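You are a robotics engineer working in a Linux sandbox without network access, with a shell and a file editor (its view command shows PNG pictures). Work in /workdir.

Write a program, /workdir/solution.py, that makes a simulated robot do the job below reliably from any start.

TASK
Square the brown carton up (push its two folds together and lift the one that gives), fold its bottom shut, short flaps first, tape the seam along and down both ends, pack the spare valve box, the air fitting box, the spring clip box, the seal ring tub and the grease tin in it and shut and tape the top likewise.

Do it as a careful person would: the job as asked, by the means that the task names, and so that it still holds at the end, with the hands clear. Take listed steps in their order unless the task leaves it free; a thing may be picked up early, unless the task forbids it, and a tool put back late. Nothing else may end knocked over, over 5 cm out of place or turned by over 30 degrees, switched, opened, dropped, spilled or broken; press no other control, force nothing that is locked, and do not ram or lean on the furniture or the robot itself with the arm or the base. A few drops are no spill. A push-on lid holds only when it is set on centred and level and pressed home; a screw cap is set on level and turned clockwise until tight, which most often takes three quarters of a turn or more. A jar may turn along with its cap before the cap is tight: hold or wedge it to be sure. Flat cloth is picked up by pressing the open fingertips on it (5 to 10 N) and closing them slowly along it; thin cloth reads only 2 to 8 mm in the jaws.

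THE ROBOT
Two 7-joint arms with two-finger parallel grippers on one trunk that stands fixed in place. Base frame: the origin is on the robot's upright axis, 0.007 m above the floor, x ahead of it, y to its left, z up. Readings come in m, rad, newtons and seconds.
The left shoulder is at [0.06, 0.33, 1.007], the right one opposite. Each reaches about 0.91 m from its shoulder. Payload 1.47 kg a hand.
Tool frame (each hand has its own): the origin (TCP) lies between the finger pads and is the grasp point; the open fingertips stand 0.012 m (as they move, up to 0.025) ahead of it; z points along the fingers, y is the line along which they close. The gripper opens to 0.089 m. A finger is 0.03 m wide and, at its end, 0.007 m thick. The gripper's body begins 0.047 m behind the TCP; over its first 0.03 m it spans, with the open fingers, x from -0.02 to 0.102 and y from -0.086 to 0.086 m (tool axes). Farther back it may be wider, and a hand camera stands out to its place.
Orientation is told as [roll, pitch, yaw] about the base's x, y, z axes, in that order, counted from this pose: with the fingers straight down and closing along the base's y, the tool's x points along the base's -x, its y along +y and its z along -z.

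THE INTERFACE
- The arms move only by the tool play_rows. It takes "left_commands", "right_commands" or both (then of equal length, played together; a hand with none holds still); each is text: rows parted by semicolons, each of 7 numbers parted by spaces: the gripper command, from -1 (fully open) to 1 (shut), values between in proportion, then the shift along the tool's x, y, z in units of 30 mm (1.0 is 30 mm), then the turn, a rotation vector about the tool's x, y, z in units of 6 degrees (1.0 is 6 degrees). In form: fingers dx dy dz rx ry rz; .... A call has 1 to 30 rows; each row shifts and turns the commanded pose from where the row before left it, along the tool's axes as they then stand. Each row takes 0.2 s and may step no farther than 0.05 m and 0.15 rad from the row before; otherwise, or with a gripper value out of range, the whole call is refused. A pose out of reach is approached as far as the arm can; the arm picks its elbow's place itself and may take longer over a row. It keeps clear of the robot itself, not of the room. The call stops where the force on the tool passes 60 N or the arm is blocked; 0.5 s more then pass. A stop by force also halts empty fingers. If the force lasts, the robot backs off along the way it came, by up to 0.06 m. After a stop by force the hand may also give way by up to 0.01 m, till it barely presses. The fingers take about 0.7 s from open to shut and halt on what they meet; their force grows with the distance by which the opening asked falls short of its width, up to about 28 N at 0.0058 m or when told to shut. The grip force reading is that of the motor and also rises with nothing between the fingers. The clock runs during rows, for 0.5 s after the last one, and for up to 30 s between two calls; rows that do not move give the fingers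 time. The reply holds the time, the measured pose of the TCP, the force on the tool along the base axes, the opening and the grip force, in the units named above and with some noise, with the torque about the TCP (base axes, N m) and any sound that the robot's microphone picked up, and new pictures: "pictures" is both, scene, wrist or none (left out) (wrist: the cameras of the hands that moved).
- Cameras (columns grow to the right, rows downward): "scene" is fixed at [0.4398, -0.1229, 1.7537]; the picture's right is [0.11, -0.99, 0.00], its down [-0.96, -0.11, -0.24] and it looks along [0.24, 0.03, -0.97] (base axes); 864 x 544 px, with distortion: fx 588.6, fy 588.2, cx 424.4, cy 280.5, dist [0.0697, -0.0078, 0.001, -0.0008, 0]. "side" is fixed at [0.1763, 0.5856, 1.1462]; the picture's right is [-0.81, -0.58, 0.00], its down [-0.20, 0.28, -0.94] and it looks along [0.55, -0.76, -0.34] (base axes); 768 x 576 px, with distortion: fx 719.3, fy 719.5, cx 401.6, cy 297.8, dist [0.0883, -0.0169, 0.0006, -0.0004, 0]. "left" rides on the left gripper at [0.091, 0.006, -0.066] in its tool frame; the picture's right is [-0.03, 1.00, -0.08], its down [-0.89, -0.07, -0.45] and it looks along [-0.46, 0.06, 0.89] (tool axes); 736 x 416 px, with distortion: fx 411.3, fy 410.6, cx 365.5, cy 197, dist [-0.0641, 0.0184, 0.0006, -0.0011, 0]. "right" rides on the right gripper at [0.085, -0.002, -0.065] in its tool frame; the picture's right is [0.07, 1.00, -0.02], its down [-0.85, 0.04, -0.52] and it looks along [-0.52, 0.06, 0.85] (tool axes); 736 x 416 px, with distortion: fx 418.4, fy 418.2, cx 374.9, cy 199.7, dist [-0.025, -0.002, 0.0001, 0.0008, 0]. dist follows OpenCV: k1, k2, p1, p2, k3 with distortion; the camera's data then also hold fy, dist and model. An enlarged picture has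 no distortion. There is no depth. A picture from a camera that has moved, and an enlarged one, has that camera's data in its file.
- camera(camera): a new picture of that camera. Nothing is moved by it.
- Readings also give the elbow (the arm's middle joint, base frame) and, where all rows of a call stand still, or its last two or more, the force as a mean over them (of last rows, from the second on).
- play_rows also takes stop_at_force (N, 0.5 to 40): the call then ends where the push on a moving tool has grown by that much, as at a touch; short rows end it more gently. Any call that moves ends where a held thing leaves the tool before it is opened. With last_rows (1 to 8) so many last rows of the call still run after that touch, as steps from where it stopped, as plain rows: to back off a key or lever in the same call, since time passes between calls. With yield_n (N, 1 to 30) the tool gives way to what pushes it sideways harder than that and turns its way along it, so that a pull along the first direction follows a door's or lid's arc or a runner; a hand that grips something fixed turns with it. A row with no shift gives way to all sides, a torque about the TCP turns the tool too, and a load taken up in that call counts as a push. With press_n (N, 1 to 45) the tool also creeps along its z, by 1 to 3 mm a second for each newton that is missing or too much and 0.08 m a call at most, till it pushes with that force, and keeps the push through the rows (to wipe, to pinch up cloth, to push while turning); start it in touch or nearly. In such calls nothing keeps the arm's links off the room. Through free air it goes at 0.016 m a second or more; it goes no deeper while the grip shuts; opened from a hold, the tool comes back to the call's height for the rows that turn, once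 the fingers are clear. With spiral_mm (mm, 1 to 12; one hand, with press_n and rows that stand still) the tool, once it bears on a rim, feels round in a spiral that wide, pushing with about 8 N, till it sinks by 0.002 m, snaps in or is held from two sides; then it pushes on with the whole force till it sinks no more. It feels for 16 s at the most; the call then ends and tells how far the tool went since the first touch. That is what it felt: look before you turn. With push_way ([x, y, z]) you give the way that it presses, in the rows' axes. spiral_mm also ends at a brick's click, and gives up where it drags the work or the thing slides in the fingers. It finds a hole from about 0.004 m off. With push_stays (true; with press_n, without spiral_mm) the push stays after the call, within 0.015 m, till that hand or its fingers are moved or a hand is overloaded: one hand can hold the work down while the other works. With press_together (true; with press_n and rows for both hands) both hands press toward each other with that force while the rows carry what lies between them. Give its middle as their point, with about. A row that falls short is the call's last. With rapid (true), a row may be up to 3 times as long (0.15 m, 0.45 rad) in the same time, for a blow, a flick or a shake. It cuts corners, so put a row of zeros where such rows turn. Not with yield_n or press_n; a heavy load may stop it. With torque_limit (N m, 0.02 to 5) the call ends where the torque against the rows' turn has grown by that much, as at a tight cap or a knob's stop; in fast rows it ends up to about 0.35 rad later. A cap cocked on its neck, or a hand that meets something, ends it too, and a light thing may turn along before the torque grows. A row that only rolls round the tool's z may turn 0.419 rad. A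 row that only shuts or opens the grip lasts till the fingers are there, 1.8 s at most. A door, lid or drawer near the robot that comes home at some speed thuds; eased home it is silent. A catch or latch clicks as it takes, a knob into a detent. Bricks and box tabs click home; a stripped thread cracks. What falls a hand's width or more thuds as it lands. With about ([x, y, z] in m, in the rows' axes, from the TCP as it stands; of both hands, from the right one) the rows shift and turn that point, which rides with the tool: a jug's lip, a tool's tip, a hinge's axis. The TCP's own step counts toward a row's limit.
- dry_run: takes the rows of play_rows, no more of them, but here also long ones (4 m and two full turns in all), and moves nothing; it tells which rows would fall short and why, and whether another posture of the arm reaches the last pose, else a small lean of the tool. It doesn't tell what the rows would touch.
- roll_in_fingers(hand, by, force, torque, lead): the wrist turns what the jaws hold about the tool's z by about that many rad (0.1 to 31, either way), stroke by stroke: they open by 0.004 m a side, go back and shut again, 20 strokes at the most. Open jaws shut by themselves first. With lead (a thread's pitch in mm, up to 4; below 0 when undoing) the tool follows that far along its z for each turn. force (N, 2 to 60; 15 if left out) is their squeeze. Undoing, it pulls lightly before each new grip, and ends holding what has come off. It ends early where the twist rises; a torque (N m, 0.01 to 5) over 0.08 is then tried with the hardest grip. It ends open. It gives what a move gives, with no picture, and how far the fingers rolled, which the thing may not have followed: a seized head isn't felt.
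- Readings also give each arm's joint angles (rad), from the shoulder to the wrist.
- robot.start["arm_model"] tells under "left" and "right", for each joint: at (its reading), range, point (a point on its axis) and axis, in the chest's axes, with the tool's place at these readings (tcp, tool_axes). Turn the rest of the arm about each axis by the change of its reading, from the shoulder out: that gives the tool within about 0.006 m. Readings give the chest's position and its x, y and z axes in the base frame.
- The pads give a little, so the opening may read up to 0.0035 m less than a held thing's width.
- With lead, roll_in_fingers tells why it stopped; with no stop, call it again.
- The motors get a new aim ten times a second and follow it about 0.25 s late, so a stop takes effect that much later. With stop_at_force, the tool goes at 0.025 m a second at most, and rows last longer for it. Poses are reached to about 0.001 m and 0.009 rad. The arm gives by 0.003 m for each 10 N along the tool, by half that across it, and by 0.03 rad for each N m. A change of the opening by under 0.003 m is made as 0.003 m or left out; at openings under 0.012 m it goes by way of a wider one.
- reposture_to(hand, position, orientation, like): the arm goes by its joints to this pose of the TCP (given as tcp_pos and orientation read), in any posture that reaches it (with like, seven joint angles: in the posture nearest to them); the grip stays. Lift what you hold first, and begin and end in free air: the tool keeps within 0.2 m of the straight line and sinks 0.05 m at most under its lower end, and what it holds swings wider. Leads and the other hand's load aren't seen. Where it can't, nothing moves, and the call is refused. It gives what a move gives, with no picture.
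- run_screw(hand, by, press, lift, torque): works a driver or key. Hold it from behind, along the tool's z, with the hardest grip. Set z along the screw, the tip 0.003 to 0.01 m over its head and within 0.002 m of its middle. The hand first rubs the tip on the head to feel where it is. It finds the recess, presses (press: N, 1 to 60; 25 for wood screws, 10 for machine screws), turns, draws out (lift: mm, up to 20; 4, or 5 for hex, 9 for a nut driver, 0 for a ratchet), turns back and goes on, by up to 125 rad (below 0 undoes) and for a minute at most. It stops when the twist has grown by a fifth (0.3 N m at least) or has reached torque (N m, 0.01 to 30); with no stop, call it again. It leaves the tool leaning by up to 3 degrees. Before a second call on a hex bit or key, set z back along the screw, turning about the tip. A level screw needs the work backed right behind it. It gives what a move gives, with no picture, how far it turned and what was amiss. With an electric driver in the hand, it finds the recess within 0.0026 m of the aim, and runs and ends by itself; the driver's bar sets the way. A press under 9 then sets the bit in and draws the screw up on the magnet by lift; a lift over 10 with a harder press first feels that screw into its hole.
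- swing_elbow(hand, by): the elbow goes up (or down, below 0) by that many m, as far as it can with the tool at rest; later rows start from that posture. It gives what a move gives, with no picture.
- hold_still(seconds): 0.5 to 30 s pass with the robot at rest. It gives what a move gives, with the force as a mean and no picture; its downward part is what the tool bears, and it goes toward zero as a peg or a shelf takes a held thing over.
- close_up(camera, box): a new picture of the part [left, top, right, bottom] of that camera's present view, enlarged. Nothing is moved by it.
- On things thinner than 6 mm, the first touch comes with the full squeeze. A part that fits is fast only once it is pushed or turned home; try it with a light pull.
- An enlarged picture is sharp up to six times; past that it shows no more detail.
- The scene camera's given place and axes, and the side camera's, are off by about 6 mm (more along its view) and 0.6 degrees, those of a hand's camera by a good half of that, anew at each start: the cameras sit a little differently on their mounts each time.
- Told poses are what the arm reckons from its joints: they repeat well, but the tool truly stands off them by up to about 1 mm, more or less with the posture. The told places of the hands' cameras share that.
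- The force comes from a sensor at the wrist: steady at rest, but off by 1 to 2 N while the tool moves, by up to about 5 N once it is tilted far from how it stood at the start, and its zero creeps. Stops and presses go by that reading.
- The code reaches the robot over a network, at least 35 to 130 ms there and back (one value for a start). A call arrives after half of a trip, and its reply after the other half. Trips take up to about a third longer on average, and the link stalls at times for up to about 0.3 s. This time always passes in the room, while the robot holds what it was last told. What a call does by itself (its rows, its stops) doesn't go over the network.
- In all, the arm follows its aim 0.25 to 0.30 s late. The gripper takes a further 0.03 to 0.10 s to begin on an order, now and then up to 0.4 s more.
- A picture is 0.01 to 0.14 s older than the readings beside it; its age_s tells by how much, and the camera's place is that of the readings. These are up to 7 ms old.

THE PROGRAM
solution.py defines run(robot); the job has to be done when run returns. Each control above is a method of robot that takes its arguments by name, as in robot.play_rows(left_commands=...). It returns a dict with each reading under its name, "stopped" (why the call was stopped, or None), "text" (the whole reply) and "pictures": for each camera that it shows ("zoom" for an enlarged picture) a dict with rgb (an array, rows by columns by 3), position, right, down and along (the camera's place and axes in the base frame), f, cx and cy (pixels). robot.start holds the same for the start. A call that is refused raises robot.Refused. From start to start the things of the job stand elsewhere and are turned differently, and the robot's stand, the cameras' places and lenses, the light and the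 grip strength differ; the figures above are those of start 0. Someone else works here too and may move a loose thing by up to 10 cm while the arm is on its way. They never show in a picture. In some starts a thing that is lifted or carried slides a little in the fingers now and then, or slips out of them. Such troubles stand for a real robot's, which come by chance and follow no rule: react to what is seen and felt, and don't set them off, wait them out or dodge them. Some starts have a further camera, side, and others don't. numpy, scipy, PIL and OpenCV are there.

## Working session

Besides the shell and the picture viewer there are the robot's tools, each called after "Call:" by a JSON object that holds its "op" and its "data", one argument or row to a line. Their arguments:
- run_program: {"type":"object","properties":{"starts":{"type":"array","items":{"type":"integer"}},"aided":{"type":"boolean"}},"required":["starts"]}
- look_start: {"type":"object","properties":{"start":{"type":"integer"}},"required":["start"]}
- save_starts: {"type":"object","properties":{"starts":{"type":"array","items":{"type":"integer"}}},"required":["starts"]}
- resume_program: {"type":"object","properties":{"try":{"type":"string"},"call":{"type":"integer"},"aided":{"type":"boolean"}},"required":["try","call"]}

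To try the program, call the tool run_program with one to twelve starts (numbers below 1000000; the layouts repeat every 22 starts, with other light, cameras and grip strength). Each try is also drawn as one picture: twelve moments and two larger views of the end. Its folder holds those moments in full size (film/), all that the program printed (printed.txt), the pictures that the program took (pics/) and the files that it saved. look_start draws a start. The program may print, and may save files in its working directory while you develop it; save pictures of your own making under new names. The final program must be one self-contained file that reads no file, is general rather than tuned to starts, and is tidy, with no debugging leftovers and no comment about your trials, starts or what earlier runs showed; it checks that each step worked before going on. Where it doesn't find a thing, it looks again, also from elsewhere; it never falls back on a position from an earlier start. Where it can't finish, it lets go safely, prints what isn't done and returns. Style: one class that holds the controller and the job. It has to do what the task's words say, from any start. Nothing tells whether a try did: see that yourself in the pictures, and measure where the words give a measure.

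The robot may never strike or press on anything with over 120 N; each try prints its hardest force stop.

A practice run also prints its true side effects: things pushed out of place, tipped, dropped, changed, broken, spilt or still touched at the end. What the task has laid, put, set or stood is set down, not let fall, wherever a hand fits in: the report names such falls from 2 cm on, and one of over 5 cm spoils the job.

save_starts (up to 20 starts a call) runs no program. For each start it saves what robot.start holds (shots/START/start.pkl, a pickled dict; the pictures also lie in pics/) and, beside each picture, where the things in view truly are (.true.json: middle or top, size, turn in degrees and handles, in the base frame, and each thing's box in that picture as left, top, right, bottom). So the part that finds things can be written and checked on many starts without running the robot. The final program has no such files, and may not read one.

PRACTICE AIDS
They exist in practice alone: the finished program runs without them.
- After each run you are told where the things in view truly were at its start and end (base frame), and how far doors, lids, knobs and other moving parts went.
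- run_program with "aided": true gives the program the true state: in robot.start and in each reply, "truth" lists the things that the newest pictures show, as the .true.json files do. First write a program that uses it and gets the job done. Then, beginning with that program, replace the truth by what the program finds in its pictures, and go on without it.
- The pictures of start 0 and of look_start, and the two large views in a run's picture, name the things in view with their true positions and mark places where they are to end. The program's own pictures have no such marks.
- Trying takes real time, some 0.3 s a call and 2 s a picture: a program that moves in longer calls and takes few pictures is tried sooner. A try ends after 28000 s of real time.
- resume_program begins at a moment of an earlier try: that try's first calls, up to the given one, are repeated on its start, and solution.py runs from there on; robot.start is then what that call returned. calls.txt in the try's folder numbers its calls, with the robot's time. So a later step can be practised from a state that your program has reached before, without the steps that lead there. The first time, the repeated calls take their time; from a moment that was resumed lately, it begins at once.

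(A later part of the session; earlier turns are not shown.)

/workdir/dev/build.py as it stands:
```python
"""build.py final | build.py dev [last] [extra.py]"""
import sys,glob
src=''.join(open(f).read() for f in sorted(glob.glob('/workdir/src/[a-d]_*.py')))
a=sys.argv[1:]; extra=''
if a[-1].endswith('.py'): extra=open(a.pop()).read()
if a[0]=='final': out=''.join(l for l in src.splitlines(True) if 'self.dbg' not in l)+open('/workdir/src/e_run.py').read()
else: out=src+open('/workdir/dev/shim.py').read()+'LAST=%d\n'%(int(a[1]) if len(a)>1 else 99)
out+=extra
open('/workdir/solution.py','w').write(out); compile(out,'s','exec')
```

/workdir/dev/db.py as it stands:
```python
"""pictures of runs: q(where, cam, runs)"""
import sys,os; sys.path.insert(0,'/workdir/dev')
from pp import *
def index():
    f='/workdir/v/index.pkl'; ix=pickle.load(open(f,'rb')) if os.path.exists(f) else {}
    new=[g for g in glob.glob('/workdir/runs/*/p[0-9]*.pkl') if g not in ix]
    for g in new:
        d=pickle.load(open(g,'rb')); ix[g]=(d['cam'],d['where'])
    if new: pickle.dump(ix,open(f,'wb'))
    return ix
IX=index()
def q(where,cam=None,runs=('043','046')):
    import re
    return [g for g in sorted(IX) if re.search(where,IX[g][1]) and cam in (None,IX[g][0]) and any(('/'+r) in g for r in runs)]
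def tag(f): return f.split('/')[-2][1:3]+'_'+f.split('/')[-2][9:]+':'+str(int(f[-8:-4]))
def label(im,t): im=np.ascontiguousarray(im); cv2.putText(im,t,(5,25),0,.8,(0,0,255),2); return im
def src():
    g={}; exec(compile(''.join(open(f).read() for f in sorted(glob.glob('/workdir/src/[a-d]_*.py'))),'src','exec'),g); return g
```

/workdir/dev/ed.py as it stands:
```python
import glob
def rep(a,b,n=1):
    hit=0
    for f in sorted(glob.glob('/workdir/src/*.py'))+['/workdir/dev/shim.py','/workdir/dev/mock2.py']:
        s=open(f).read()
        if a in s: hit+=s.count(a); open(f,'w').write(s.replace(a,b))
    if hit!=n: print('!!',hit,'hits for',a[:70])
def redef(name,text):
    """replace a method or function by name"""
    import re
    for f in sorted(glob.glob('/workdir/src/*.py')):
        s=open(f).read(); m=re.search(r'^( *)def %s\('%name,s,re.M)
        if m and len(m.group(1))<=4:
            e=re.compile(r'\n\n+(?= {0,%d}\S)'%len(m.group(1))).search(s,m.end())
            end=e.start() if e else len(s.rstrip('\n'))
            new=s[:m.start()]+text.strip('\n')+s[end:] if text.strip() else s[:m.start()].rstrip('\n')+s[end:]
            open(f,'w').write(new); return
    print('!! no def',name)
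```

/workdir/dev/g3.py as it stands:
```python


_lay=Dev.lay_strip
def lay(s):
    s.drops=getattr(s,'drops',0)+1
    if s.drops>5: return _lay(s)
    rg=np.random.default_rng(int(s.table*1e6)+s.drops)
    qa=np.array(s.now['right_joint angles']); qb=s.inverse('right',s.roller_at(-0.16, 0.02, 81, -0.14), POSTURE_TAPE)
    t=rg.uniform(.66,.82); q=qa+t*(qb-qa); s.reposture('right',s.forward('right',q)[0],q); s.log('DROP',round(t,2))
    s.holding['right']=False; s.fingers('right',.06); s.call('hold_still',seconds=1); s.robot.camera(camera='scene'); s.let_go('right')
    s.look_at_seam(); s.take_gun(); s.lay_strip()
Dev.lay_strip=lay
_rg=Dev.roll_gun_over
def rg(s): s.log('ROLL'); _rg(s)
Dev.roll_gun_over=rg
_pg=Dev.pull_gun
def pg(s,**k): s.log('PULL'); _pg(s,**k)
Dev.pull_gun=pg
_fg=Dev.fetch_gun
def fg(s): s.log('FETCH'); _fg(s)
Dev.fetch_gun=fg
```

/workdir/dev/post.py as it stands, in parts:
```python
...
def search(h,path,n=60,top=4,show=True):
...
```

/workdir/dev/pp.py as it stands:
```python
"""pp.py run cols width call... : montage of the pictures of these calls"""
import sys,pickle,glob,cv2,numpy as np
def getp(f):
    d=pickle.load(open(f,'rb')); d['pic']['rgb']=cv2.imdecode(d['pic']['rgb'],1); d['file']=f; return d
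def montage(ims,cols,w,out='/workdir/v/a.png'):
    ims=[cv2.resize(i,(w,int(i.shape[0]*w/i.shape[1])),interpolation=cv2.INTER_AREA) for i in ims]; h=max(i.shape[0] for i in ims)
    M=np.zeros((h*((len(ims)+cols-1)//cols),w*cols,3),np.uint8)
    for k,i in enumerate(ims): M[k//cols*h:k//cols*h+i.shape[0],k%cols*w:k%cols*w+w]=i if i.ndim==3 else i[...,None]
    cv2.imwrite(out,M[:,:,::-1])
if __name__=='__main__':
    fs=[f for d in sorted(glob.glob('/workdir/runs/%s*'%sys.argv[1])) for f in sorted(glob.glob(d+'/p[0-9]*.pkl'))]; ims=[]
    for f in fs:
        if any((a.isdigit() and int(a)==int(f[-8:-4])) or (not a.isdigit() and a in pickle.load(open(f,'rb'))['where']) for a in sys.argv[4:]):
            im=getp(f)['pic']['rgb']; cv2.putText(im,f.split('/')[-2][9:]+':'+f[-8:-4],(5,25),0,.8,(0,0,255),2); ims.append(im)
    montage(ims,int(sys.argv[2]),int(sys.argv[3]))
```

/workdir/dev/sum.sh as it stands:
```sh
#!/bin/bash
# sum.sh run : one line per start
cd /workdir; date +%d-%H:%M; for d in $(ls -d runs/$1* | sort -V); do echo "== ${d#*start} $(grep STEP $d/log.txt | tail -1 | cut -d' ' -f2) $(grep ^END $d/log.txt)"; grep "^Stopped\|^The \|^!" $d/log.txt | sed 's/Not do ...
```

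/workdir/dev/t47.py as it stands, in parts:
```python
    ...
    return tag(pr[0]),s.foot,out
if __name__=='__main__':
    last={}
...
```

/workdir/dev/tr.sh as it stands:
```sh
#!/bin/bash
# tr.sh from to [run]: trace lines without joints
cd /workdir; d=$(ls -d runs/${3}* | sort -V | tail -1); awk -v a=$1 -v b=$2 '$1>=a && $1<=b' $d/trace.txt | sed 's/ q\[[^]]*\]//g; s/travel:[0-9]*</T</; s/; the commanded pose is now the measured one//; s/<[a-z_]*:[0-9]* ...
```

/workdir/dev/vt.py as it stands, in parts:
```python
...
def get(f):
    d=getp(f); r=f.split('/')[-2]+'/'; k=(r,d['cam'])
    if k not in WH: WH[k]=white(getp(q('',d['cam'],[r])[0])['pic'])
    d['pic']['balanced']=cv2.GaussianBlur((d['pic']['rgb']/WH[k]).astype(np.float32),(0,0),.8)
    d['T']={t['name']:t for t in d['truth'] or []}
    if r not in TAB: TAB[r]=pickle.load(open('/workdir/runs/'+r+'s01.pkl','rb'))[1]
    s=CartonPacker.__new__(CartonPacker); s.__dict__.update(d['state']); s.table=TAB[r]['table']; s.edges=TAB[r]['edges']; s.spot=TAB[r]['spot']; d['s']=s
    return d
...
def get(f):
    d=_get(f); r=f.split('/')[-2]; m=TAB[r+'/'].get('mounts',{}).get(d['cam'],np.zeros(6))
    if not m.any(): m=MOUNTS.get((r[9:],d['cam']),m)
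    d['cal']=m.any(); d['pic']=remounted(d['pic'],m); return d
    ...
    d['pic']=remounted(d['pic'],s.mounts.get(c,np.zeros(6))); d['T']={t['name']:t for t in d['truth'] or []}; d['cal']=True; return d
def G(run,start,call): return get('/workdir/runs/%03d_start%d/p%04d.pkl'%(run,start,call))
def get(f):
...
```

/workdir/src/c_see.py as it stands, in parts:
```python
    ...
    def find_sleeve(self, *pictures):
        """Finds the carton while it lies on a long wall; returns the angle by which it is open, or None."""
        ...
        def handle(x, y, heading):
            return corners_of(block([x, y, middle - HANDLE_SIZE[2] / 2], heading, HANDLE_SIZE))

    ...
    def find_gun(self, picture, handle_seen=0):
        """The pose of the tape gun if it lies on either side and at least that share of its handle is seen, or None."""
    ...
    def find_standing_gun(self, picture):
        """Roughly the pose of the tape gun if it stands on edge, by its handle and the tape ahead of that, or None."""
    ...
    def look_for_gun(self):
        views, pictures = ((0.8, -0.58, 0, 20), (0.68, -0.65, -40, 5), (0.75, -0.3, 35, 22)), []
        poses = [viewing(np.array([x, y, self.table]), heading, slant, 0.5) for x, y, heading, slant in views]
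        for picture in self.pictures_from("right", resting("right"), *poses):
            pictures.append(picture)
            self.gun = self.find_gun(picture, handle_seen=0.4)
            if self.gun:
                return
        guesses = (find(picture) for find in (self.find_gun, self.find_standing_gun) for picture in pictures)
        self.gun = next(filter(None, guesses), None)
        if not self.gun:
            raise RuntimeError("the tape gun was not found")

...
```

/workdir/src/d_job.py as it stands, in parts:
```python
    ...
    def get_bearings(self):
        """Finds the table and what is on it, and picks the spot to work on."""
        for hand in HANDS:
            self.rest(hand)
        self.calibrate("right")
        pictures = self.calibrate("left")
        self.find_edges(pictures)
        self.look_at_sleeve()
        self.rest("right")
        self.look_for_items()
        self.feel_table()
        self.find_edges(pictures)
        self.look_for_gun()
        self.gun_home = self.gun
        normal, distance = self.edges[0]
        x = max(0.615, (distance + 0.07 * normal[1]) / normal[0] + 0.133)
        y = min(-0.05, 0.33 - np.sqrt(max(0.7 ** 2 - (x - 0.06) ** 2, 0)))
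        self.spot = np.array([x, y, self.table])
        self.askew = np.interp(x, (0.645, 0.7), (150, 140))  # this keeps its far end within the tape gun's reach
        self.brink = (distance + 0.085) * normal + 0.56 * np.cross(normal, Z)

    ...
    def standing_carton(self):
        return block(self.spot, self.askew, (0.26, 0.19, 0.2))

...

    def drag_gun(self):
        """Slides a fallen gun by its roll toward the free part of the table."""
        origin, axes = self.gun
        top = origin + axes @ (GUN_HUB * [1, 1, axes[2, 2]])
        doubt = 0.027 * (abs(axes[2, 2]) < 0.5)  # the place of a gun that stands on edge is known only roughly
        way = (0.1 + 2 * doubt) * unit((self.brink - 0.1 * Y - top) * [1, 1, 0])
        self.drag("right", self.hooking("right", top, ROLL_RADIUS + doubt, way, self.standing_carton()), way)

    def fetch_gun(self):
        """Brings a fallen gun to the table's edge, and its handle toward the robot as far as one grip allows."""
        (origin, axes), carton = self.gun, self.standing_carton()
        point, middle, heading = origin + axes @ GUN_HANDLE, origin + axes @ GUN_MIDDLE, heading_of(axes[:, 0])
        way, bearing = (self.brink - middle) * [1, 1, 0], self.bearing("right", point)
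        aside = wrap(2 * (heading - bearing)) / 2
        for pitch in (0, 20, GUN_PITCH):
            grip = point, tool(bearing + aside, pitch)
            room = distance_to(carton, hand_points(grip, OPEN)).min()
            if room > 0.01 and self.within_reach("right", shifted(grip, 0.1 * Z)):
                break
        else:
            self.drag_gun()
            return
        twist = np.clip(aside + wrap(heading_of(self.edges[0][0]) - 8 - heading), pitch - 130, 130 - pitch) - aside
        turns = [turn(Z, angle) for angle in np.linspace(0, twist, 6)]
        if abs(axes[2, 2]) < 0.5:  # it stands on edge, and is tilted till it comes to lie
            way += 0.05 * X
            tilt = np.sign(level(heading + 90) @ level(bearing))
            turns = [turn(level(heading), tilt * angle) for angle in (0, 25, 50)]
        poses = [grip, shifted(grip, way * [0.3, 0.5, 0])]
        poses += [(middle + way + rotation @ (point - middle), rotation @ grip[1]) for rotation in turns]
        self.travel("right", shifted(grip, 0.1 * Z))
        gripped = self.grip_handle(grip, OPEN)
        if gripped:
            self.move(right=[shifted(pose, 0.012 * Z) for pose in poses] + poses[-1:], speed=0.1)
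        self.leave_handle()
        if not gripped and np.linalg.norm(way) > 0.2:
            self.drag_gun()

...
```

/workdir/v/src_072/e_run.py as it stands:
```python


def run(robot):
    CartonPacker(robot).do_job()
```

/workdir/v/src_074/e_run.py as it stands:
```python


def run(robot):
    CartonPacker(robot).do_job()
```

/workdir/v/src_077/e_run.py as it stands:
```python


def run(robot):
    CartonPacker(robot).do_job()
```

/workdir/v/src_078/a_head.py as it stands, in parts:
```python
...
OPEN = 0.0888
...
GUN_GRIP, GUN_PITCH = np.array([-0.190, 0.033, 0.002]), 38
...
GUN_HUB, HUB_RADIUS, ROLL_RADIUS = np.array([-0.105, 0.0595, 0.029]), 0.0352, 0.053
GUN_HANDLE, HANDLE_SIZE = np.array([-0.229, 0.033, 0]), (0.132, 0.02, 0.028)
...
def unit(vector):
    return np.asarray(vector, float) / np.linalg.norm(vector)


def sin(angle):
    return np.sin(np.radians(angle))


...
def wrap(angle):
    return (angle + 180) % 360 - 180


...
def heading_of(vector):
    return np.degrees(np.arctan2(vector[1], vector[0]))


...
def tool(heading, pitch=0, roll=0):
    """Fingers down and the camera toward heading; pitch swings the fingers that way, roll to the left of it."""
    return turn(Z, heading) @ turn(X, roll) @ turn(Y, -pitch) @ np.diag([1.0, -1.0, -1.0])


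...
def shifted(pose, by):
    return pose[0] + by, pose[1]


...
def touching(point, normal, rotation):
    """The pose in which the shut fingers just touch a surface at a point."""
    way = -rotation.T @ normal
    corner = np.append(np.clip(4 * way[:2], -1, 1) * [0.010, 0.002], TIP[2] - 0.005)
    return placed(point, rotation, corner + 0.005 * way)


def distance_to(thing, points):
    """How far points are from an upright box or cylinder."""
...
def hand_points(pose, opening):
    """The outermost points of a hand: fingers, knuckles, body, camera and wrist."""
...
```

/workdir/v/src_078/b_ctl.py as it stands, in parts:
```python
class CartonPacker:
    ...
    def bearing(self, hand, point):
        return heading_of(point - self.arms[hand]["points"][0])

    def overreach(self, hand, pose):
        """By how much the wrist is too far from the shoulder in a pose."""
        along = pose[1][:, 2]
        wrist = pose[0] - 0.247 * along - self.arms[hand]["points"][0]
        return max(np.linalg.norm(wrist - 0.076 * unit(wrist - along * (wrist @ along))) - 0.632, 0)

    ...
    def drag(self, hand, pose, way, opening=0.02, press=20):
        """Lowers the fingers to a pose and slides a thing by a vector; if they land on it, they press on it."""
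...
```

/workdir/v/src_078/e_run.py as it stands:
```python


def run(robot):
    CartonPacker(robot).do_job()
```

View /workdir/v/a.png

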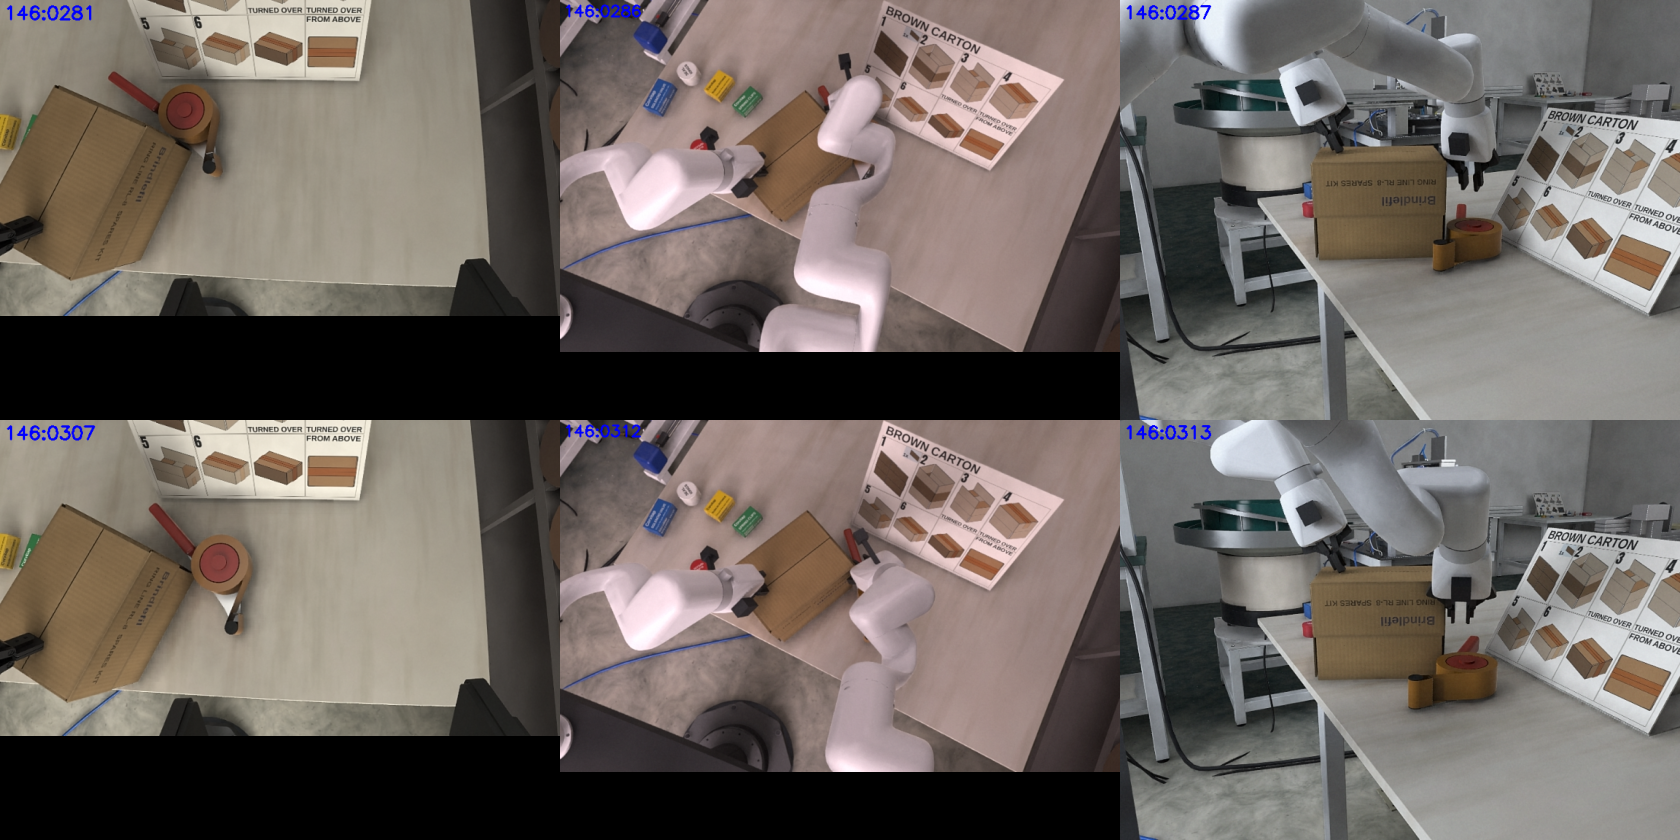

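```bash
cd /workdir && cat > /tmp/e.py <<'E'
import sys; sys.path.insert(0,'/workdir/dev')
from ed import *
redef('hooking','''
    def hooking(self, hand, top, to_edge, way, *obstacles):
        """The pose from which to drag a thing by a vector: behind its edge or, if that is too far off, on its top."""
        choices = []
        for behind, twist, pitch in itertools.product((True, False), (0, 25, 50, 75), (20, 35, 45, 52, 58)):
            heading = self.bearing(hand, top) + twist
            offset = to_edge + 0.009 + 0.016 * abs(sin(heading - heading_of(way)))
            pose = touching(top - (offset * unit(way) + 0.007 * Z if behind else 0.01 * Z), Z, tool(heading, pitch))
            points = np.vstack([hand_points(shifted(pose, part * way), 0.02) for part in np.linspace(0, 1, 5)])
            room = min([0.04] + [distance_to(thing, points).min() for thing in obstacles])
            if room > 0.01:
                choices.append((pose, -self.overreach(hand, pose), behind, room))
        if not choices:
            raise RuntimeError("a thing lies where the fingers cannot get at it")
        return max(choices, key=lambda choice: choice[1:])[0]
''')
E
python3 /tmp/e.py
cat > /tmp/m.py <<'E'
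import sys; sys.path.insert(0,'/workdir/dev')
from db import *
ims=[]
for r,c in [(139,217),(139,226),(247,449),(247,457),(247,467),(225,663)]:
    fs=sorted(glob.glob('/workdir/runs/079_start%d/p0*.pkl'%r)); f=min(fs,key=lambda f:abs(int(f[-8:-4])-c))
    ims.append(label(getp(f)['pic']['rgb'],tag(f)))
montage(ims,3,520)
E
python3 /tmp/m.py; grep "carton " runs/079_start225/log.txt | awk '{print}' | tail -42 | awk -F'moved' '{split($1,a," "); printf "%s:%s | ", a[1], $2}' | sed 's/share//g' | cut -c1-1400
```

```text
138: [-0.0 -1.4] 0.2  0.83 | 148: [4.5 -5.9] 0.1  0.84 | 170: [8.0 -3.4] 2.7  0.83 | 189: [0.4 -0.5] 0.0  0.84 | 201: [0.3 0.2] 0.0  0.84 | 216: [3.1 -3.0] 0.0  0.84 | 231: [3.5 -2.6] 0.0  0.84 | 246: [3.6 -2.8] -0.0  0.85 | 259: [-0.1 0.1] -0.0  0.85 | 272: [0.1 -0.1] 0.0  0.85 | 285: [0.0 0.1] -0.0  0.85 | 303: [3.5 3.7] 2.6  0.83 | 322: [5.2 0.0] 0.5  0.85 | 335: [0.6 0.0] 0.0  0.85 | 354: [0.3 -0.7] -0.0  0.85 | 368: [0.0 -0.0] 0.0  0.85 | 380: [-0.2 0.5] 0.0  0.85 | 395: [3.0 -2.5] -0.1  0.86 | 408: [0.7 -0.3] -0.0  0.86 | 421: [0.3 -0.4] 0.0  0.86 | 434: [-0.0 0.1] 0.0  0.86 | 447: [0.5 0.2] -0.0  0.86 | 465: [0.0 -0.3] 0.0  0.86 | 479: [-0.0 0.2] 0.0  0.86 | 491: [0.0 -0.3] -0.0  0.86 | 503: [-0.1 -0.1] -0.0  0.86 | 516: [0.1 0.2] 0.0  0.86 | 535: [0.2 0.0] -0.0  0.86 | 549: [3.0 -2.7] 0.0  0.86 | 563: [2.5 -1.5] -0.0  0.86 | 578: [3.1 -2.6] -0.0  0.87 | 593: [3.1 -2.1] -0.0  0.87 | 608: [2.4 -2.2] -0.0  0.89 | 621: [0.3 0.2] -0.0  0.89 | 634: [0.1 -0.5] 0.0  0.89 | 647: [0.2 0.2] -0.0  0.89 | !: | 679: [-3.4 2.5] -0.1  0.87 | 688: [-0.2 0.3] -0.0  0.87 | 696: [0.4 -0.5] -0.1  0.86 | 704: [-0.3 0.3] 0.1  0.86 | 712: [-0.0 0.0] -0.0  0.87 | 
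```

View /workdir/v/a.png

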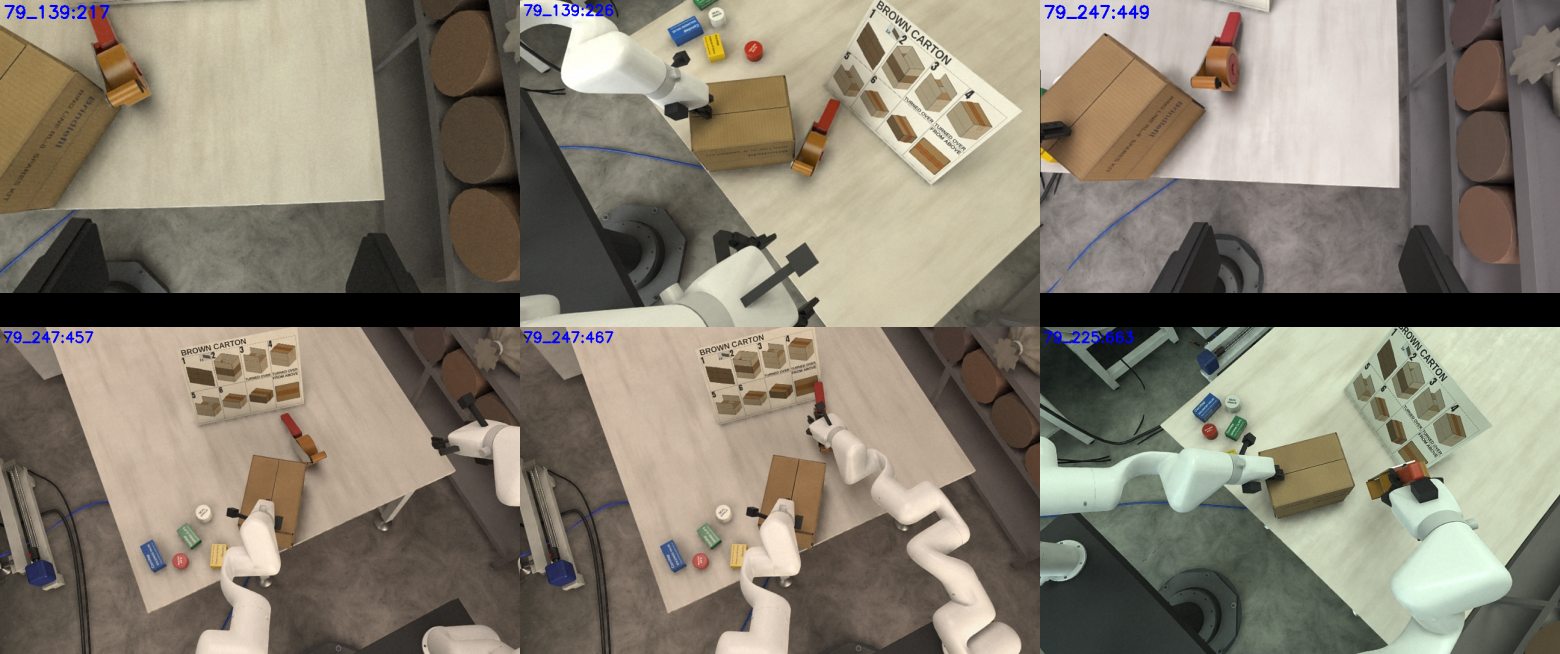

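```bash
cd /workdir && cat > dev/t48.py <<'E'
from vt import *
fs=q('look_for_gun','scene',['0%d'%n for n in range(56,80)]); seen=set()
for f in fs:
    r=f.split('/')[-2]; n=int(f[-8:-4])
    c=[x for x in q('look_for_gun','right',[r+'/']) if n-12<int(x[-8:-4])<n][-4:]+[f]
    if len(c)<5 or (r,n//60) in seen or ('078' in r and n>460): continue
    seen.add((r,n//60))
    D=[get(f) for f in c]; s=D[0]['s']; s.__dict__.setdefault('askew',150); P=[d['pic'] for d in D]
    F=lambda e:'-' if not e else '%d,%d/%d/%d'%(*(e[0]+e[1]@GUN_HANDLE)[:2]*1e3,heading_of(e[1][:,0]),round(e[1][2,2]))
    L=[s.find_gun(p) for p in P]
    if any(L) or '079' in r: print(tag(c[0]),'L',*map(F,L),' S',*[F(s.find_standing_gun(p)) for p in P])
d=G(79,139,226); s=d['s']; origin,axes=s.gun; carton=s.standing_carton()
point=origin+axes@GUN_HANDLE; b=s.bearing('right',point); heading=heading_of(axes[:,0]); aside=wrap(2*(heading-b))/2
print(point,heading,b,s.spot,s.foot,s.heading)
for pitch in (0,10,20,30,38,45):
    grip=point,tool(b+aside,pitch); print(pitch,distance_to(carton,hand_points(grip,OPEN)).min().round(3),round(s.overreach('right',shifted(grip,.1*Z)),3))
side=np.cross(Z,axes[:,0]); way=0.1*side*np.sign(side@(s.brink-0.1*Y-point)); p=s.hooking('right',point,.03,way,carton); print(way,p[0],s.overreach('right',p))
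E
python3 dev/t48.py
```

```text
79_139:217 L - - - - -  S 841,-188/-160/0 - - 837,-189/-160/0 850,-196/-158/0
79_139:245 L - - - - -  S 841,-187/-160/0 - - 837,-188/-160/0 849,-196/-158/0
79_140:301 L - - - - -  S 827,-170/-111/0 1015,-822/-6/0 - 823,-169/-111/0 840,-124/-112/0
79_140:374 L - - - - -  S 800,-231/-115/0 991,-808/-19/0 - 797,-230/-115/0 813,-190/-117/0
79_247:374 L - - - 837,-332/5/1 -  S 958,-304/171/0 - 967,-313/162/0 951,-302/169/0 926,-321/12/0
79_247:449 L - - - 811,-277/21/-1 -  S 940,-261/163/0 943,-267/153/0 948,-270/153/0 931,-259/163/0 933,-272/-170/0
79_247:475 L 883,-313/-9/1 - - - -  S - 1065,-326/152/0 1064,-324/153/0 1058,-330/149/0 1031,-355/164/0
79_247:539 L - - - - -  S - 1063,-323/152/0 1063,-323/152/0 1058,-330/149/0 1032,-356/164/0
[ 0.84 -0.19  0.81] -160.03469880001944 10.272275991599546 [ 0.62 -0.09  0.76] [ 0.64 -0.09  0.76] 152.1025833724364
0 0.043 0.102
10 0.037 0.058
20 0.031 0.017
30 0.021 0
38 0.009 0
45 -0.0 0
[ 0.03 -0.09  0.  ] [ 0.82 -0.15  0.83] 0
```

```bash
cd /workdir && cat > /tmp/e.py <<'E'
import sys; sys.path.insert(0,'/workdir/dev')
from ed import *
rep('''for find in (self.find_gun, self.find_standing_gun) for''','''for find in (self.find_standing_gun, self.find_gun) for''')
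rep('''        for pitch in (0, 20, GUN_PITCH):''','''        for pitch in (0, 10, 20, 30, GUN_PITCH):''')
redef('drag_gun','''
    def drag_gun(self):
        """Slides a fallen gun toward the free part of the table: by its roll, or else sideways by its handle."""
        (origin, axes), carton = self.gun, self.standing_carton()
        top, side = origin + axes @ (GUN_HUB * [1, 1, axes[2, 2]]), np.cross(Z, axes[:, 0])
        doubt = 0.027 * (abs(axes[2, 2]) < 0.5)  # the place of a gun that stands on edge is known only roughly
        way = (0.1 + 2 * doubt) * unit((self.brink - 0.1 * Y - top) * [1, 1, 0])
        try:
            pose = self.hooking("right", top, ROLL_RADIUS + doubt, way, carton)
        except RuntimeError:
            way = 0.1 * np.sign(side @ way) * side
            pose = self.hooking("right", origin + axes @ GUN_HANDLE, 0.014 + doubt / 2, way, carton)
        self.drag("right", pose, way)
''')
E
python3 /tmp/e.py
cat > dev/t49.py <<'E'
from vt import *
import re,random
from multiprocessing import Pool
cv2.setNumThreads(1)
L=q('look_at_sleeve','left',['073','077','078','079','067']); pairs=[]
for f in L:
    n=int(f[-8:-4]); g=[x for x in (f[:-8]+'%04d.pkl'%(n-k) for k in (1,2)) if x in IX and IX[x][0]=='right']
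    m=re.search(r'^ +%d sleeve ([-\d.]+) \[(\S+) (\S+)\] (\S+) share (\S+)'%n,open(f[:-9]+'log.txt').read(),re.M)
    if g and m: pairs.append((g[0],f,[float(x) for x in m.groups()]))
def job(pr):
    A,B=get(pr[0]),get(pr[1]); s=A['s']; a=s.find_sleeve(A['pic'],B['pic'])
    return tag(pr[0]),pr[2],[a or -99,*s.foot[:2]*1e3,s.heading,s.dbg[0]]
if __name__=='__main__':
    with Pool(2) as pool: res=pool.map(job,pairs)
    for lo,hi in((-9,14),(14,81),(81,130)):
        D=np.array([np.subtract(r[2],r[1]) for r in res if lo<r[1][0]<=hi]); print(lo,hi,len(D)); print(np.percentile(D,[0,5,50,95,100],axis=0).T)
        print('new angle',np.percentile([r[2][0] for r in res if lo<r[1][0]<=hi],[0,5,50,95,100]))
E
OMP_NUM_THREADS=1 timeout 560 python3 dev/t49.py
```

```text
-9 14 115
[[-4.64 -1.71  1.5   3.12  4.34]
 [-1.54 -0.59  0.01  0.64  0.85]
 [-3.66 -2.25 -0.01  1.33  2.06]
 [-2.17 -0.12 -0.01  0.12  0.39]
 [-0.02 -0.01  0.01  0.04  0.28]]
new angle [-1.12  0.32  2.48  3.86  4.68]
14 81 45
[[ -0.83  -0.13   1.28   3.45  20.04]
 [ -2.23  -1.79  -0.15   0.27   0.66]
 [-58.7   -1.29  -0.21   1.41   3.44]
 [ -0.16  -0.12   0.05   0.55   0.97]
 [ -0.01  -0.     0.04   0.13   0.16]]
new angle [31.4  33.41 39.15 40.65 93.14]
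81 130 43
[[-1.39 -1.16 -0.01  0.49  0.82]
 [-0.67 -0.39  0.19  1.11  2.17]
 [-2.93 -2.23 -0.63 -0.07  0.48]
 [-0.36 -0.21 -0.01  0.13  1.  ]
 [-0.01  0.    0.04  0.15  0.19]]
new angle [90.39 91.49 93.38 94.07 94.29]
```

```bash
cd /workdir && sed -i 's/if s.drops>5/if s.drops>4/' dev/g3.py && python3 dev/build.py dev 4 dev/g3.py && awk 'length>120' src/*.py; rm -rf v/src_080; cp -r src v/src_080
```

```text
(no output)
```

Call:
{"op": "run_program", "data": {
  "starts": [139,145,146,247]
}}

```text
start 139: the program ran to its end; ended at 1649 s after 1073 calls; force stops 0; side effects: none; picture: runs/080_start139/film.png
truly, at the start (base frame, m): brown carton middle [0.712, -0.241, 0.765], turned -97.0 degrees; spare valve box middle [0.673, -0.025, 0.782], turned -178.0 degrees; brown carton inside top [0.668, -0.236, 0.852], turned -97.0 degrees; air fitting box middle [0.713, 0.207, 0.78], turned -108.0 degrees; spring clip box middle [0.542, 0.076, 0.778], turned 14.0 degrees; seal ring tub middle [0.535, -0.073, 0.784], turned -45.0 degrees; grease tin middle [0.806, 0.129, 0.78], turned -159.0 degrees; brown carton front bottom flap middle [0.619, -0.23, 0.765], turned to 0.0 degrees (shut 90.0, open 0.0); brown carton left bottom flap middle [0.627, -0.196, 0.772], turned to 0.0 degrees (shut 90.0, open 0.0); brown carton back bottom flap middle [0.598, -0.399, 0.775], turned to 0.0 degrees (shut 90.0, open 0.0); brown carton right bottom flap middle [0.598, -0.434, 0.768], turned to -0.0 degrees (shut 90.0, open 0.0); brown carton left wall middle [0.716, -0.207, 0.772], turned to 2.0 degrees (shut 90.0, open 0.0); brown carton back wall middle [0.691, -0.41, 0.775], turned to 178.0 degrees (shut 90.0, open 0.0)
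truly, at the end (base frame, m): brown carton middle [0.665, -0.247, 0.9], turned -26.0 degrees; spare valve box middle [0.685, 0.332, 0.782], turned -180.0 degrees; brown carton inside top [0.703, -0.169, 0.945], turned -26.0 degrees; air fitting box middle [0.713, 0.207, 0.78], turned -108.0 degrees; spring clip box middle [0.79, 0.38, 0.778], turned 4.0 degrees; seal ring tub middle [0.775, 0.288, 0.784], turned -8.0 degrees; grease tin middle [0.806, 0.129, 0.78], turned -159.0 degrees; brown carton front bottom flap middle [0.68, -0.217, 0.977], turned to 52.1 degrees (shut 90.0, open 0.0)
truly, parts that move: brown carton front bottom flap turns from 90 (shut) to 0 (open) degrees: 0 at the start, -0.1 to 90.3 on the way, 52.1 at the end; brown carton left bottom flap turns from 90 (shut) to 0 (open) degrees: 0 at the start, 0 to 98.5 on the way, 87.4 at the end; brown carton back bottom flap turns from 90 (shut) to 0 (open) degrees: 0 at the start, 0 to 90.3 on the way, 52.1 at the end; brown carton right bottom flap turns from 90 (shut) to 0 (open) degrees: -0 at the start, -0.1 to 96.8 on the way, 87.5 at the end; brown carton left wall turns from 90 (shut) to 0 (open) degrees: 2 at the start, 2 to 109.1 on the way, 89.9 at the end; brown carton back wall turns from 90 (shut) to 0 (open) degrees: 178 at the start, 45 to 178 on the way, 90.1 at the end; brown carton right wall turns from 90 (shut) to 0 (open) degrees: 2 at the start, 2 to 135 on the way, 89.9 at the end; brown carton back top flap turns from 90 (shut) to 0 (open) degrees: 0 at the start, -0.3 to 0.5 on the way, 0.1 at the end

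start 145: the program ran to its end; ended at 1047 s after 561 calls; force stops 0; side effects: sp gun was dropped, not set down; picture: runs/080_start145/film.png
truly, at the start (base frame, m): brown carton middle [0.645, -0.269, 0.762], turned -89.0 degrees; spare valve box middle [0.644, -0.073, 0.779], turned -14.0 degrees; brown carton inside top [0.6, -0.27, 0.849], turned -89.0 degrees; air fitting box middle [0.718, 0.164, 0.777], turned -171.0 degrees; spring clip box middle [0.594, 0.036, 0.775], turned -144.0 degrees; seal ring tub middle [0.539, -0.107, 0.781], turned -43.0 degrees; grease tin middle [0.712, 0.035, 0.777], turned 114.0 degrees; brown carton back bottom flap middle [0.555, -0.441, 0.772], turned to 0.0 degrees (shut 90.0, open 0.0); brown carton right bottom flap middle [0.56, -0.476, 0.765], turned to -0.0 degrees (shut 90.0, open 0.0); brown carton front bottom flap middle [0.551, -0.271, 0.762], turned to 0.0 degrees (shut 90.0, open 0.0); brown carton left bottom flap middle [0.554, -0.236, 0.769], turned to 0.0 degrees (shut 90.0, open 0.0); brown carton back wall middle [0.649, -0.439, 0.772], turned to 178.0 degrees (shut 90.0, open 0.0); brown carton right wall middle [0.65, -0.474, 0.765], turned to 2.0 degrees (shut 90.0, open 0.0); brown carton left wall middle [0.644, -0.234, 0.769], turned to 2.0 degrees (shut 90.0, open 0.0); brown carton back top flap middle [0.743, -0.436, 0.772], turned to 0.0 degrees (shut 90.0, open 0.0); brown carton right top flap middle [0.74, -0.472, 0.765], turned to -0.0 degrees (shut 90.0, open 0.0)
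truly, at the end (base frame, m): brown carton middle [0.604, -0.173, 0.897], turned -27.0 degrees; spare valve box middle [0.61, 0.199, 0.779], turned -13.0 degrees; brown carton inside top [0.643, -0.095, 0.941], turned -27.0 degrees; air fitting box middle [0.718, 0.164, 0.777], turned -171.0 degrees; spring clip box middle [0.685, 0.275, 0.775], turned 175.0 degrees; seal ring tub middle [0.773, 0.272, 0.781], turned 25.0 degrees; grease tin middle [0.596, 0.29, 0.777], turned 134.0 degrees; brown carton left bottom flap middle [0.572, -0.059, 0.944], turned to 90.0 degrees (shut 90.0, open 0.0)
truly, parts that move: brown carton back bottom flap turns from 90 (shut) to 0 (open) degrees: 0 at the start, 0 to 90.3 on the way, 90.3 at the end; brown carton right bottom flap turns from 90 (shut) to 0 (open) degrees: -0 at the start, -0 to 96.4 on the way, 90 at the end; brown carton front bottom flap turns from 90 (shut) to 0 (open) degrees: 0 at the start, -0.2 to 90.3 on the way, 90.2 at the end; brown carton left bottom flap turns from 90 (shut) to 0 (open) degrees: 0 at the start, 0 to 98 on the way, 90 at the end; brown carton back wall turns from 90 (shut) to 0 (open) degrees: 178 at the start, 45 to 178 on the way, 89.6 at the end; brown carton right wall turns from 90 (shut) to 0 (open) degrees: 2 at the start, 2 to 135 on the way, 90.4 at the end; brown carton left wall turns from 90 (shut) to 0 (open) degrees: 2 at the start, 2 to 109.3 on the way, 90.4 at the end; brown carton back top flap turns from 90 (shut) to 0 (open) degrees: 0 at the start, -0.2 to 0.2 on the way, 0.2 at the end

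start 146: the program ran to its end; ended at 1059 s after 606 calls; force stops 0; side effects: sp gun was dropped, not set down; picture: runs/080_start146/film.png
truly, at the start (base frame, m): brown carton middle [0.617, -0.271, 0.76], turned -94.0 degrees; spare valve box middle [0.827, -0.103, 0.776], turned -111.0 degrees; brown carton inside top [0.572, -0.267, 0.846], turned -94.0 degrees; air fitting box middle [0.658, -0.043, 0.774], turned -81.0 degrees; spring clip box middle [0.836, 0.005, 0.772], turned -39.0 degrees; seal ring tub middle [0.527, -0.009, 0.779], turned 26.0 degrees; grease tin middle [0.591, 0.156, 0.773], turned 148.0 degrees; brown carton left bottom flap middle [0.53, -0.229, 0.767], turned to 0.0 degrees (shut 90.0, open 0.0); brown carton front bottom flap middle [0.523, -0.264, 0.76], turned to 0.0 degrees (shut 90.0, open 0.0); brown carton back bottom flap middle [0.51, -0.433, 0.769], turned to 0.0 degrees (shut 90.0, open 0.0); brown carton left wall middle [0.62, -0.236, 0.767], turned to 2.0 degrees (shut 90.0, open 0.0); brown carton right bottom flap middle [0.511, -0.468, 0.763], turned to -0.0 degrees (shut 90.0, open 0.0); brown carton back wall middle [0.604, -0.44, 0.769], turned to 178.0 degrees (shut 90.0, open 0.0); brown carton right wall middle [0.601, -0.476, 0.763], turned to 2.0 degrees (shut 90.0, open 0.0); brown carton left top flap middle [0.709, -0.243, 0.767], turned to 0.0 degrees (shut 90.0, open 0.0); brown carton front top flap middle [0.71, -0.278, 0.76], turned to 0.0 degrees (shut 90.0, open 0.0)
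truly, at the end (base frame, m): brown carton middle [0.583, -0.179, 0.894], turned -29.0 degrees; spare valve box middle [0.684, 0.319, 0.776], turned -1.0 degrees; brown carton inside top [0.625, -0.103, 0.939], turned -29.0 degrees; air fitting box middle [0.775, 0.186, 0.774], turned -11.0 degrees; spring clip box middle [0.761, 0.095, 0.772], turned -19.0 degrees; seal ring tub middle [0.777, 0.274, 0.779], turned 58.0 degrees; grease tin middle [0.591, 0.156, 0.773], turned 148.0 degrees
truly, parts that move: brown carton left bottom flap turns from 90 (shut) to 0 (open) degrees: 0 at the start, 0 to 98.7 on the way, 90 at the end; brown carton front bottom flap turns from 90 (shut) to 0 (open) degrees: 0 at the start, -0.2 to 90.3 on the way, 90.2 at the end; brown carton back bottom flap turns from 90 (shut) to 0 (open) degrees: 0 at the start, 0 to 90.3 on the way, 90.3 at the end; brown carton left wall turns from 90 (shut) to 0 (open) degrees: 2 at the start, 2 to 109.6 on the way, 87.7 at the end; brown carton right bottom flap turns from 90 (shut) to 0 (open) degrees: -0 at the start, -0 to 96.6 on the way, 90 at the end; brown carton back wall turns from 90 (shut) to 0 (open) degrees: 178 at the start, 45 to 178 on the way, 92.3 at the end; brown carton right wall turns from 90 (shut) to 0 (open) degrees: 2 at the start, 2 to 135 on the way, 87.7 at the end; brown carton left top flap turns from 90 (shut) to 0 (open) degrees: 0 at the start, 0 to 0 on the way, 0 at the end

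start 247: the program ran to its end; ended at 496 s after 271 calls; force stops 0; side effects: none; picture: runs/080_start247/film.png
truly, at the start (base frame, m): brown carton middle [0.663, -0.175, 0.756], turned -91.0 degrees; spare valve box middle [0.772, 0.034, 0.773], turned -79.0 degrees; brown carton inside top [0.619, -0.174, 0.842], turned -91.0 degrees; air fitting box middle [0.633, 0.183, 0.771], turned 152.0 degrees; spring clip box middle [0.743, 0.247, 0.769], turned 14.0 degrees; seal ring tub middle [0.865, 0.065, 0.774], turned -72.0 degrees; grease tin middle [0.669, 0.041, 0.771], turned 139.0 degrees; brown carton back bottom flap middle [0.565, -0.343, 0.765], turned to 0.0 degrees (shut 90.0, open 0.0); brown carton front bottom flap middle [0.569, -0.173, 0.756], turned to 0.0 degrees (shut 90.0, open 0.0); brown carton left bottom flap middle [0.574, -0.138, 0.762], turned to 0.0 degrees (shut 90.0, open 0.0); brown carton right bottom flap middle [0.568, -0.378, 0.759], turned to -0.0 degrees (shut 90.0, open 0.0); brown carton back wall middle [0.659, -0.345, 0.765], turned to 178.0 degrees (shut 90.0, open 0.0); brown carton left wall middle [0.664, -0.14, 0.762], turned to 2.0 degrees (shut 90.0, open 0.0)
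truly, at the end (base frame, m): brown carton middle [0.643, -0.124, 0.89], turned -38.0 degrees; spare valve box middle [0.73, 0.395, 0.773], turned 6.0 degrees; brown carton inside top [0.696, -0.056, 0.935], turned -38.0 degrees; air fitting box middle [0.632, 0.184, 0.771], turned 151.0 degrees; spring clip box middle [0.743, 0.247, 0.769], turned 14.0 degrees; seal ring tub middle [0.793, 0.169, 0.774], turned -66.0 degrees; grease tin middle [0.671, 0.32, 0.771], turned -148.0 degrees; brown carton left bottom flap middle [0.634, -0.007, 0.939], turned to 87.5 degrees (shut 90.0, open 0.0); brown carton left wall middle [0.6, 0.019, 0.89], turned to 89.9 degrees (shut 90.0, open 0.0); brown carton back bottom flap middle [0.729, -0.014, 0.967], turned to 52.1 degrees (shut 90.0, open 0.0)
truly, parts that move: brown carton back bottom flap turns from 90 (shut) to 0 (open) degrees: 0 at the start, 0 to 90.3 on the way, 52.1 at the end; brown carton front bottom flap turns from 90 (shut) to 0 (open) degrees: 0 at the start, -0.2 to 90.3 on the way, 52.1 at the end; brown carton left bottom flap turns from 90 (shut) to 0 (open) degrees: 0 at the start, 0 to 98 on the way, 87.5 at the end; brown carton right bottom flap turns from 90 (shut) to 0 (open) degrees: -0 at the start, -0 to 96.1 on the way, 87.5 at the end; brown carton back wall turns from 90 (shut) to 0 (open) degrees: 178 at the start, 45.8 to 178 on the way, 90.1 at the end; brown carton left wall turns from 90 (shut) to 0 (open) degrees: 2 at the start, 2 to 109.4 on the way, 89.9 at the end; brown carton right wall turns from 90 (shut) to 0 (open) degrees: 2 at the start, 2 to 134.2 on the way, 89.9 at the end; brown carton right top flap turns from 90 (shut) to 0 (open) degrees: -0 at the start, -0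 to -0 on the way, -0 at the end
```

```bash
cd /workdir && dev/sum.sh 080 | cut -c1-140 | awk '{k=$0; sub(/^! [0-9]+ /,"",k); if(k!=p) print; p=k}'; dev/tr.sh 222 234 080_start139 | sed 's/ l p[^r]*r p/ r p/' | cut -c1-120
cat > /tmp/m.py <<'E'
import sys; sys.path.insert(0,'/workdir/dev')
from db import *
ims=[]
for r,c in [(139,225),(139,245),(139,500),(139,1060),(247,200),(247,260)]:
    fs=q('','scene',['080_start%d'%r]); f=min(fs,key=lambda f:abs(int(f[-8:-4])-c))
    ims.append(label(getp(f)['pic']['rgb'],tag(f)))
montage(ims,3,520)
E
python3 /tmp/m.py
```

```text
05-07:30
== 139 4 
! 557 the tape gun could not be taken up take_gun:1577<lay:2017<lay:2017
! 762 the tape gun could not be taken up take_gun:1577<tape_seam:1785
! 1049 the flaps are not held shut hold_seam:1537<take_gun:1565<tape_seam:1785
! 1062 the right arm does not reach [ 0.825 -0.263  1.024] inverse:430<travel:538<turn_shut:1409
Stopped: the right arm does not reach [ 0.825 -0.263  1.024]. 
== 145 4 
== 146 4 
! 334 something is in the fingers' way drag:586<drag_gun:1636<fetch_gun:1650
== 247 4 
! 55 what the left hand held has slipped out park:1216<put_aside:1118<rearrange:1091
! 259 Refused('it found no way there; nothing moved') _answer:54<go:1949<lay:2015
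Stopped: it found no way there; nothing moved. 
222 421 fingers:532 r p[878 -325 794] F[-2.9 -2.4 2.3] o22.1/28 
223 427 fetch_gun:1663 r p[628 -420 799] F[-2.1 0.1 9.6] o22.1/28 
224 429 fingers:532 r p[628 -420 799] F[-0.7 -1.0 1.2] o75.5/0 
225 430 leave_handle:1605 r p[585 -420 922] F[-1.1 -1.0 1.8] o75.5/0 
226 431 hold_seam:1531 l p[565 -57 975] F[-3.8 2.8 20.1] o0.0/23 
227 434 T r p[551 -252 1194] F[-2.6 -2.0 3.0] o75.5/0 
228 435 fingers:532 r p[550 -252 1194] F[-2.5 -2.0 2.4] o88.3/0 
229 435 look_at_seam:914 right
230 438 T r p[520 -470 1270] F[-2.2 -0.8 1.9] o88.3/0 
231 438 look_for_gun:920 right
232 442 T r p[628 -413 893] F[0.0 -0.4 0.2] o88.3/0 
233 444 grip_handle:1595 r p[626 -414 838] F[0.1 -0.6 -0.1] o88.3/0 
234 446 grip_handle:1596 r p[626 -414 794] F[-0.2 -0.5 0.2] o88.3/0 
```

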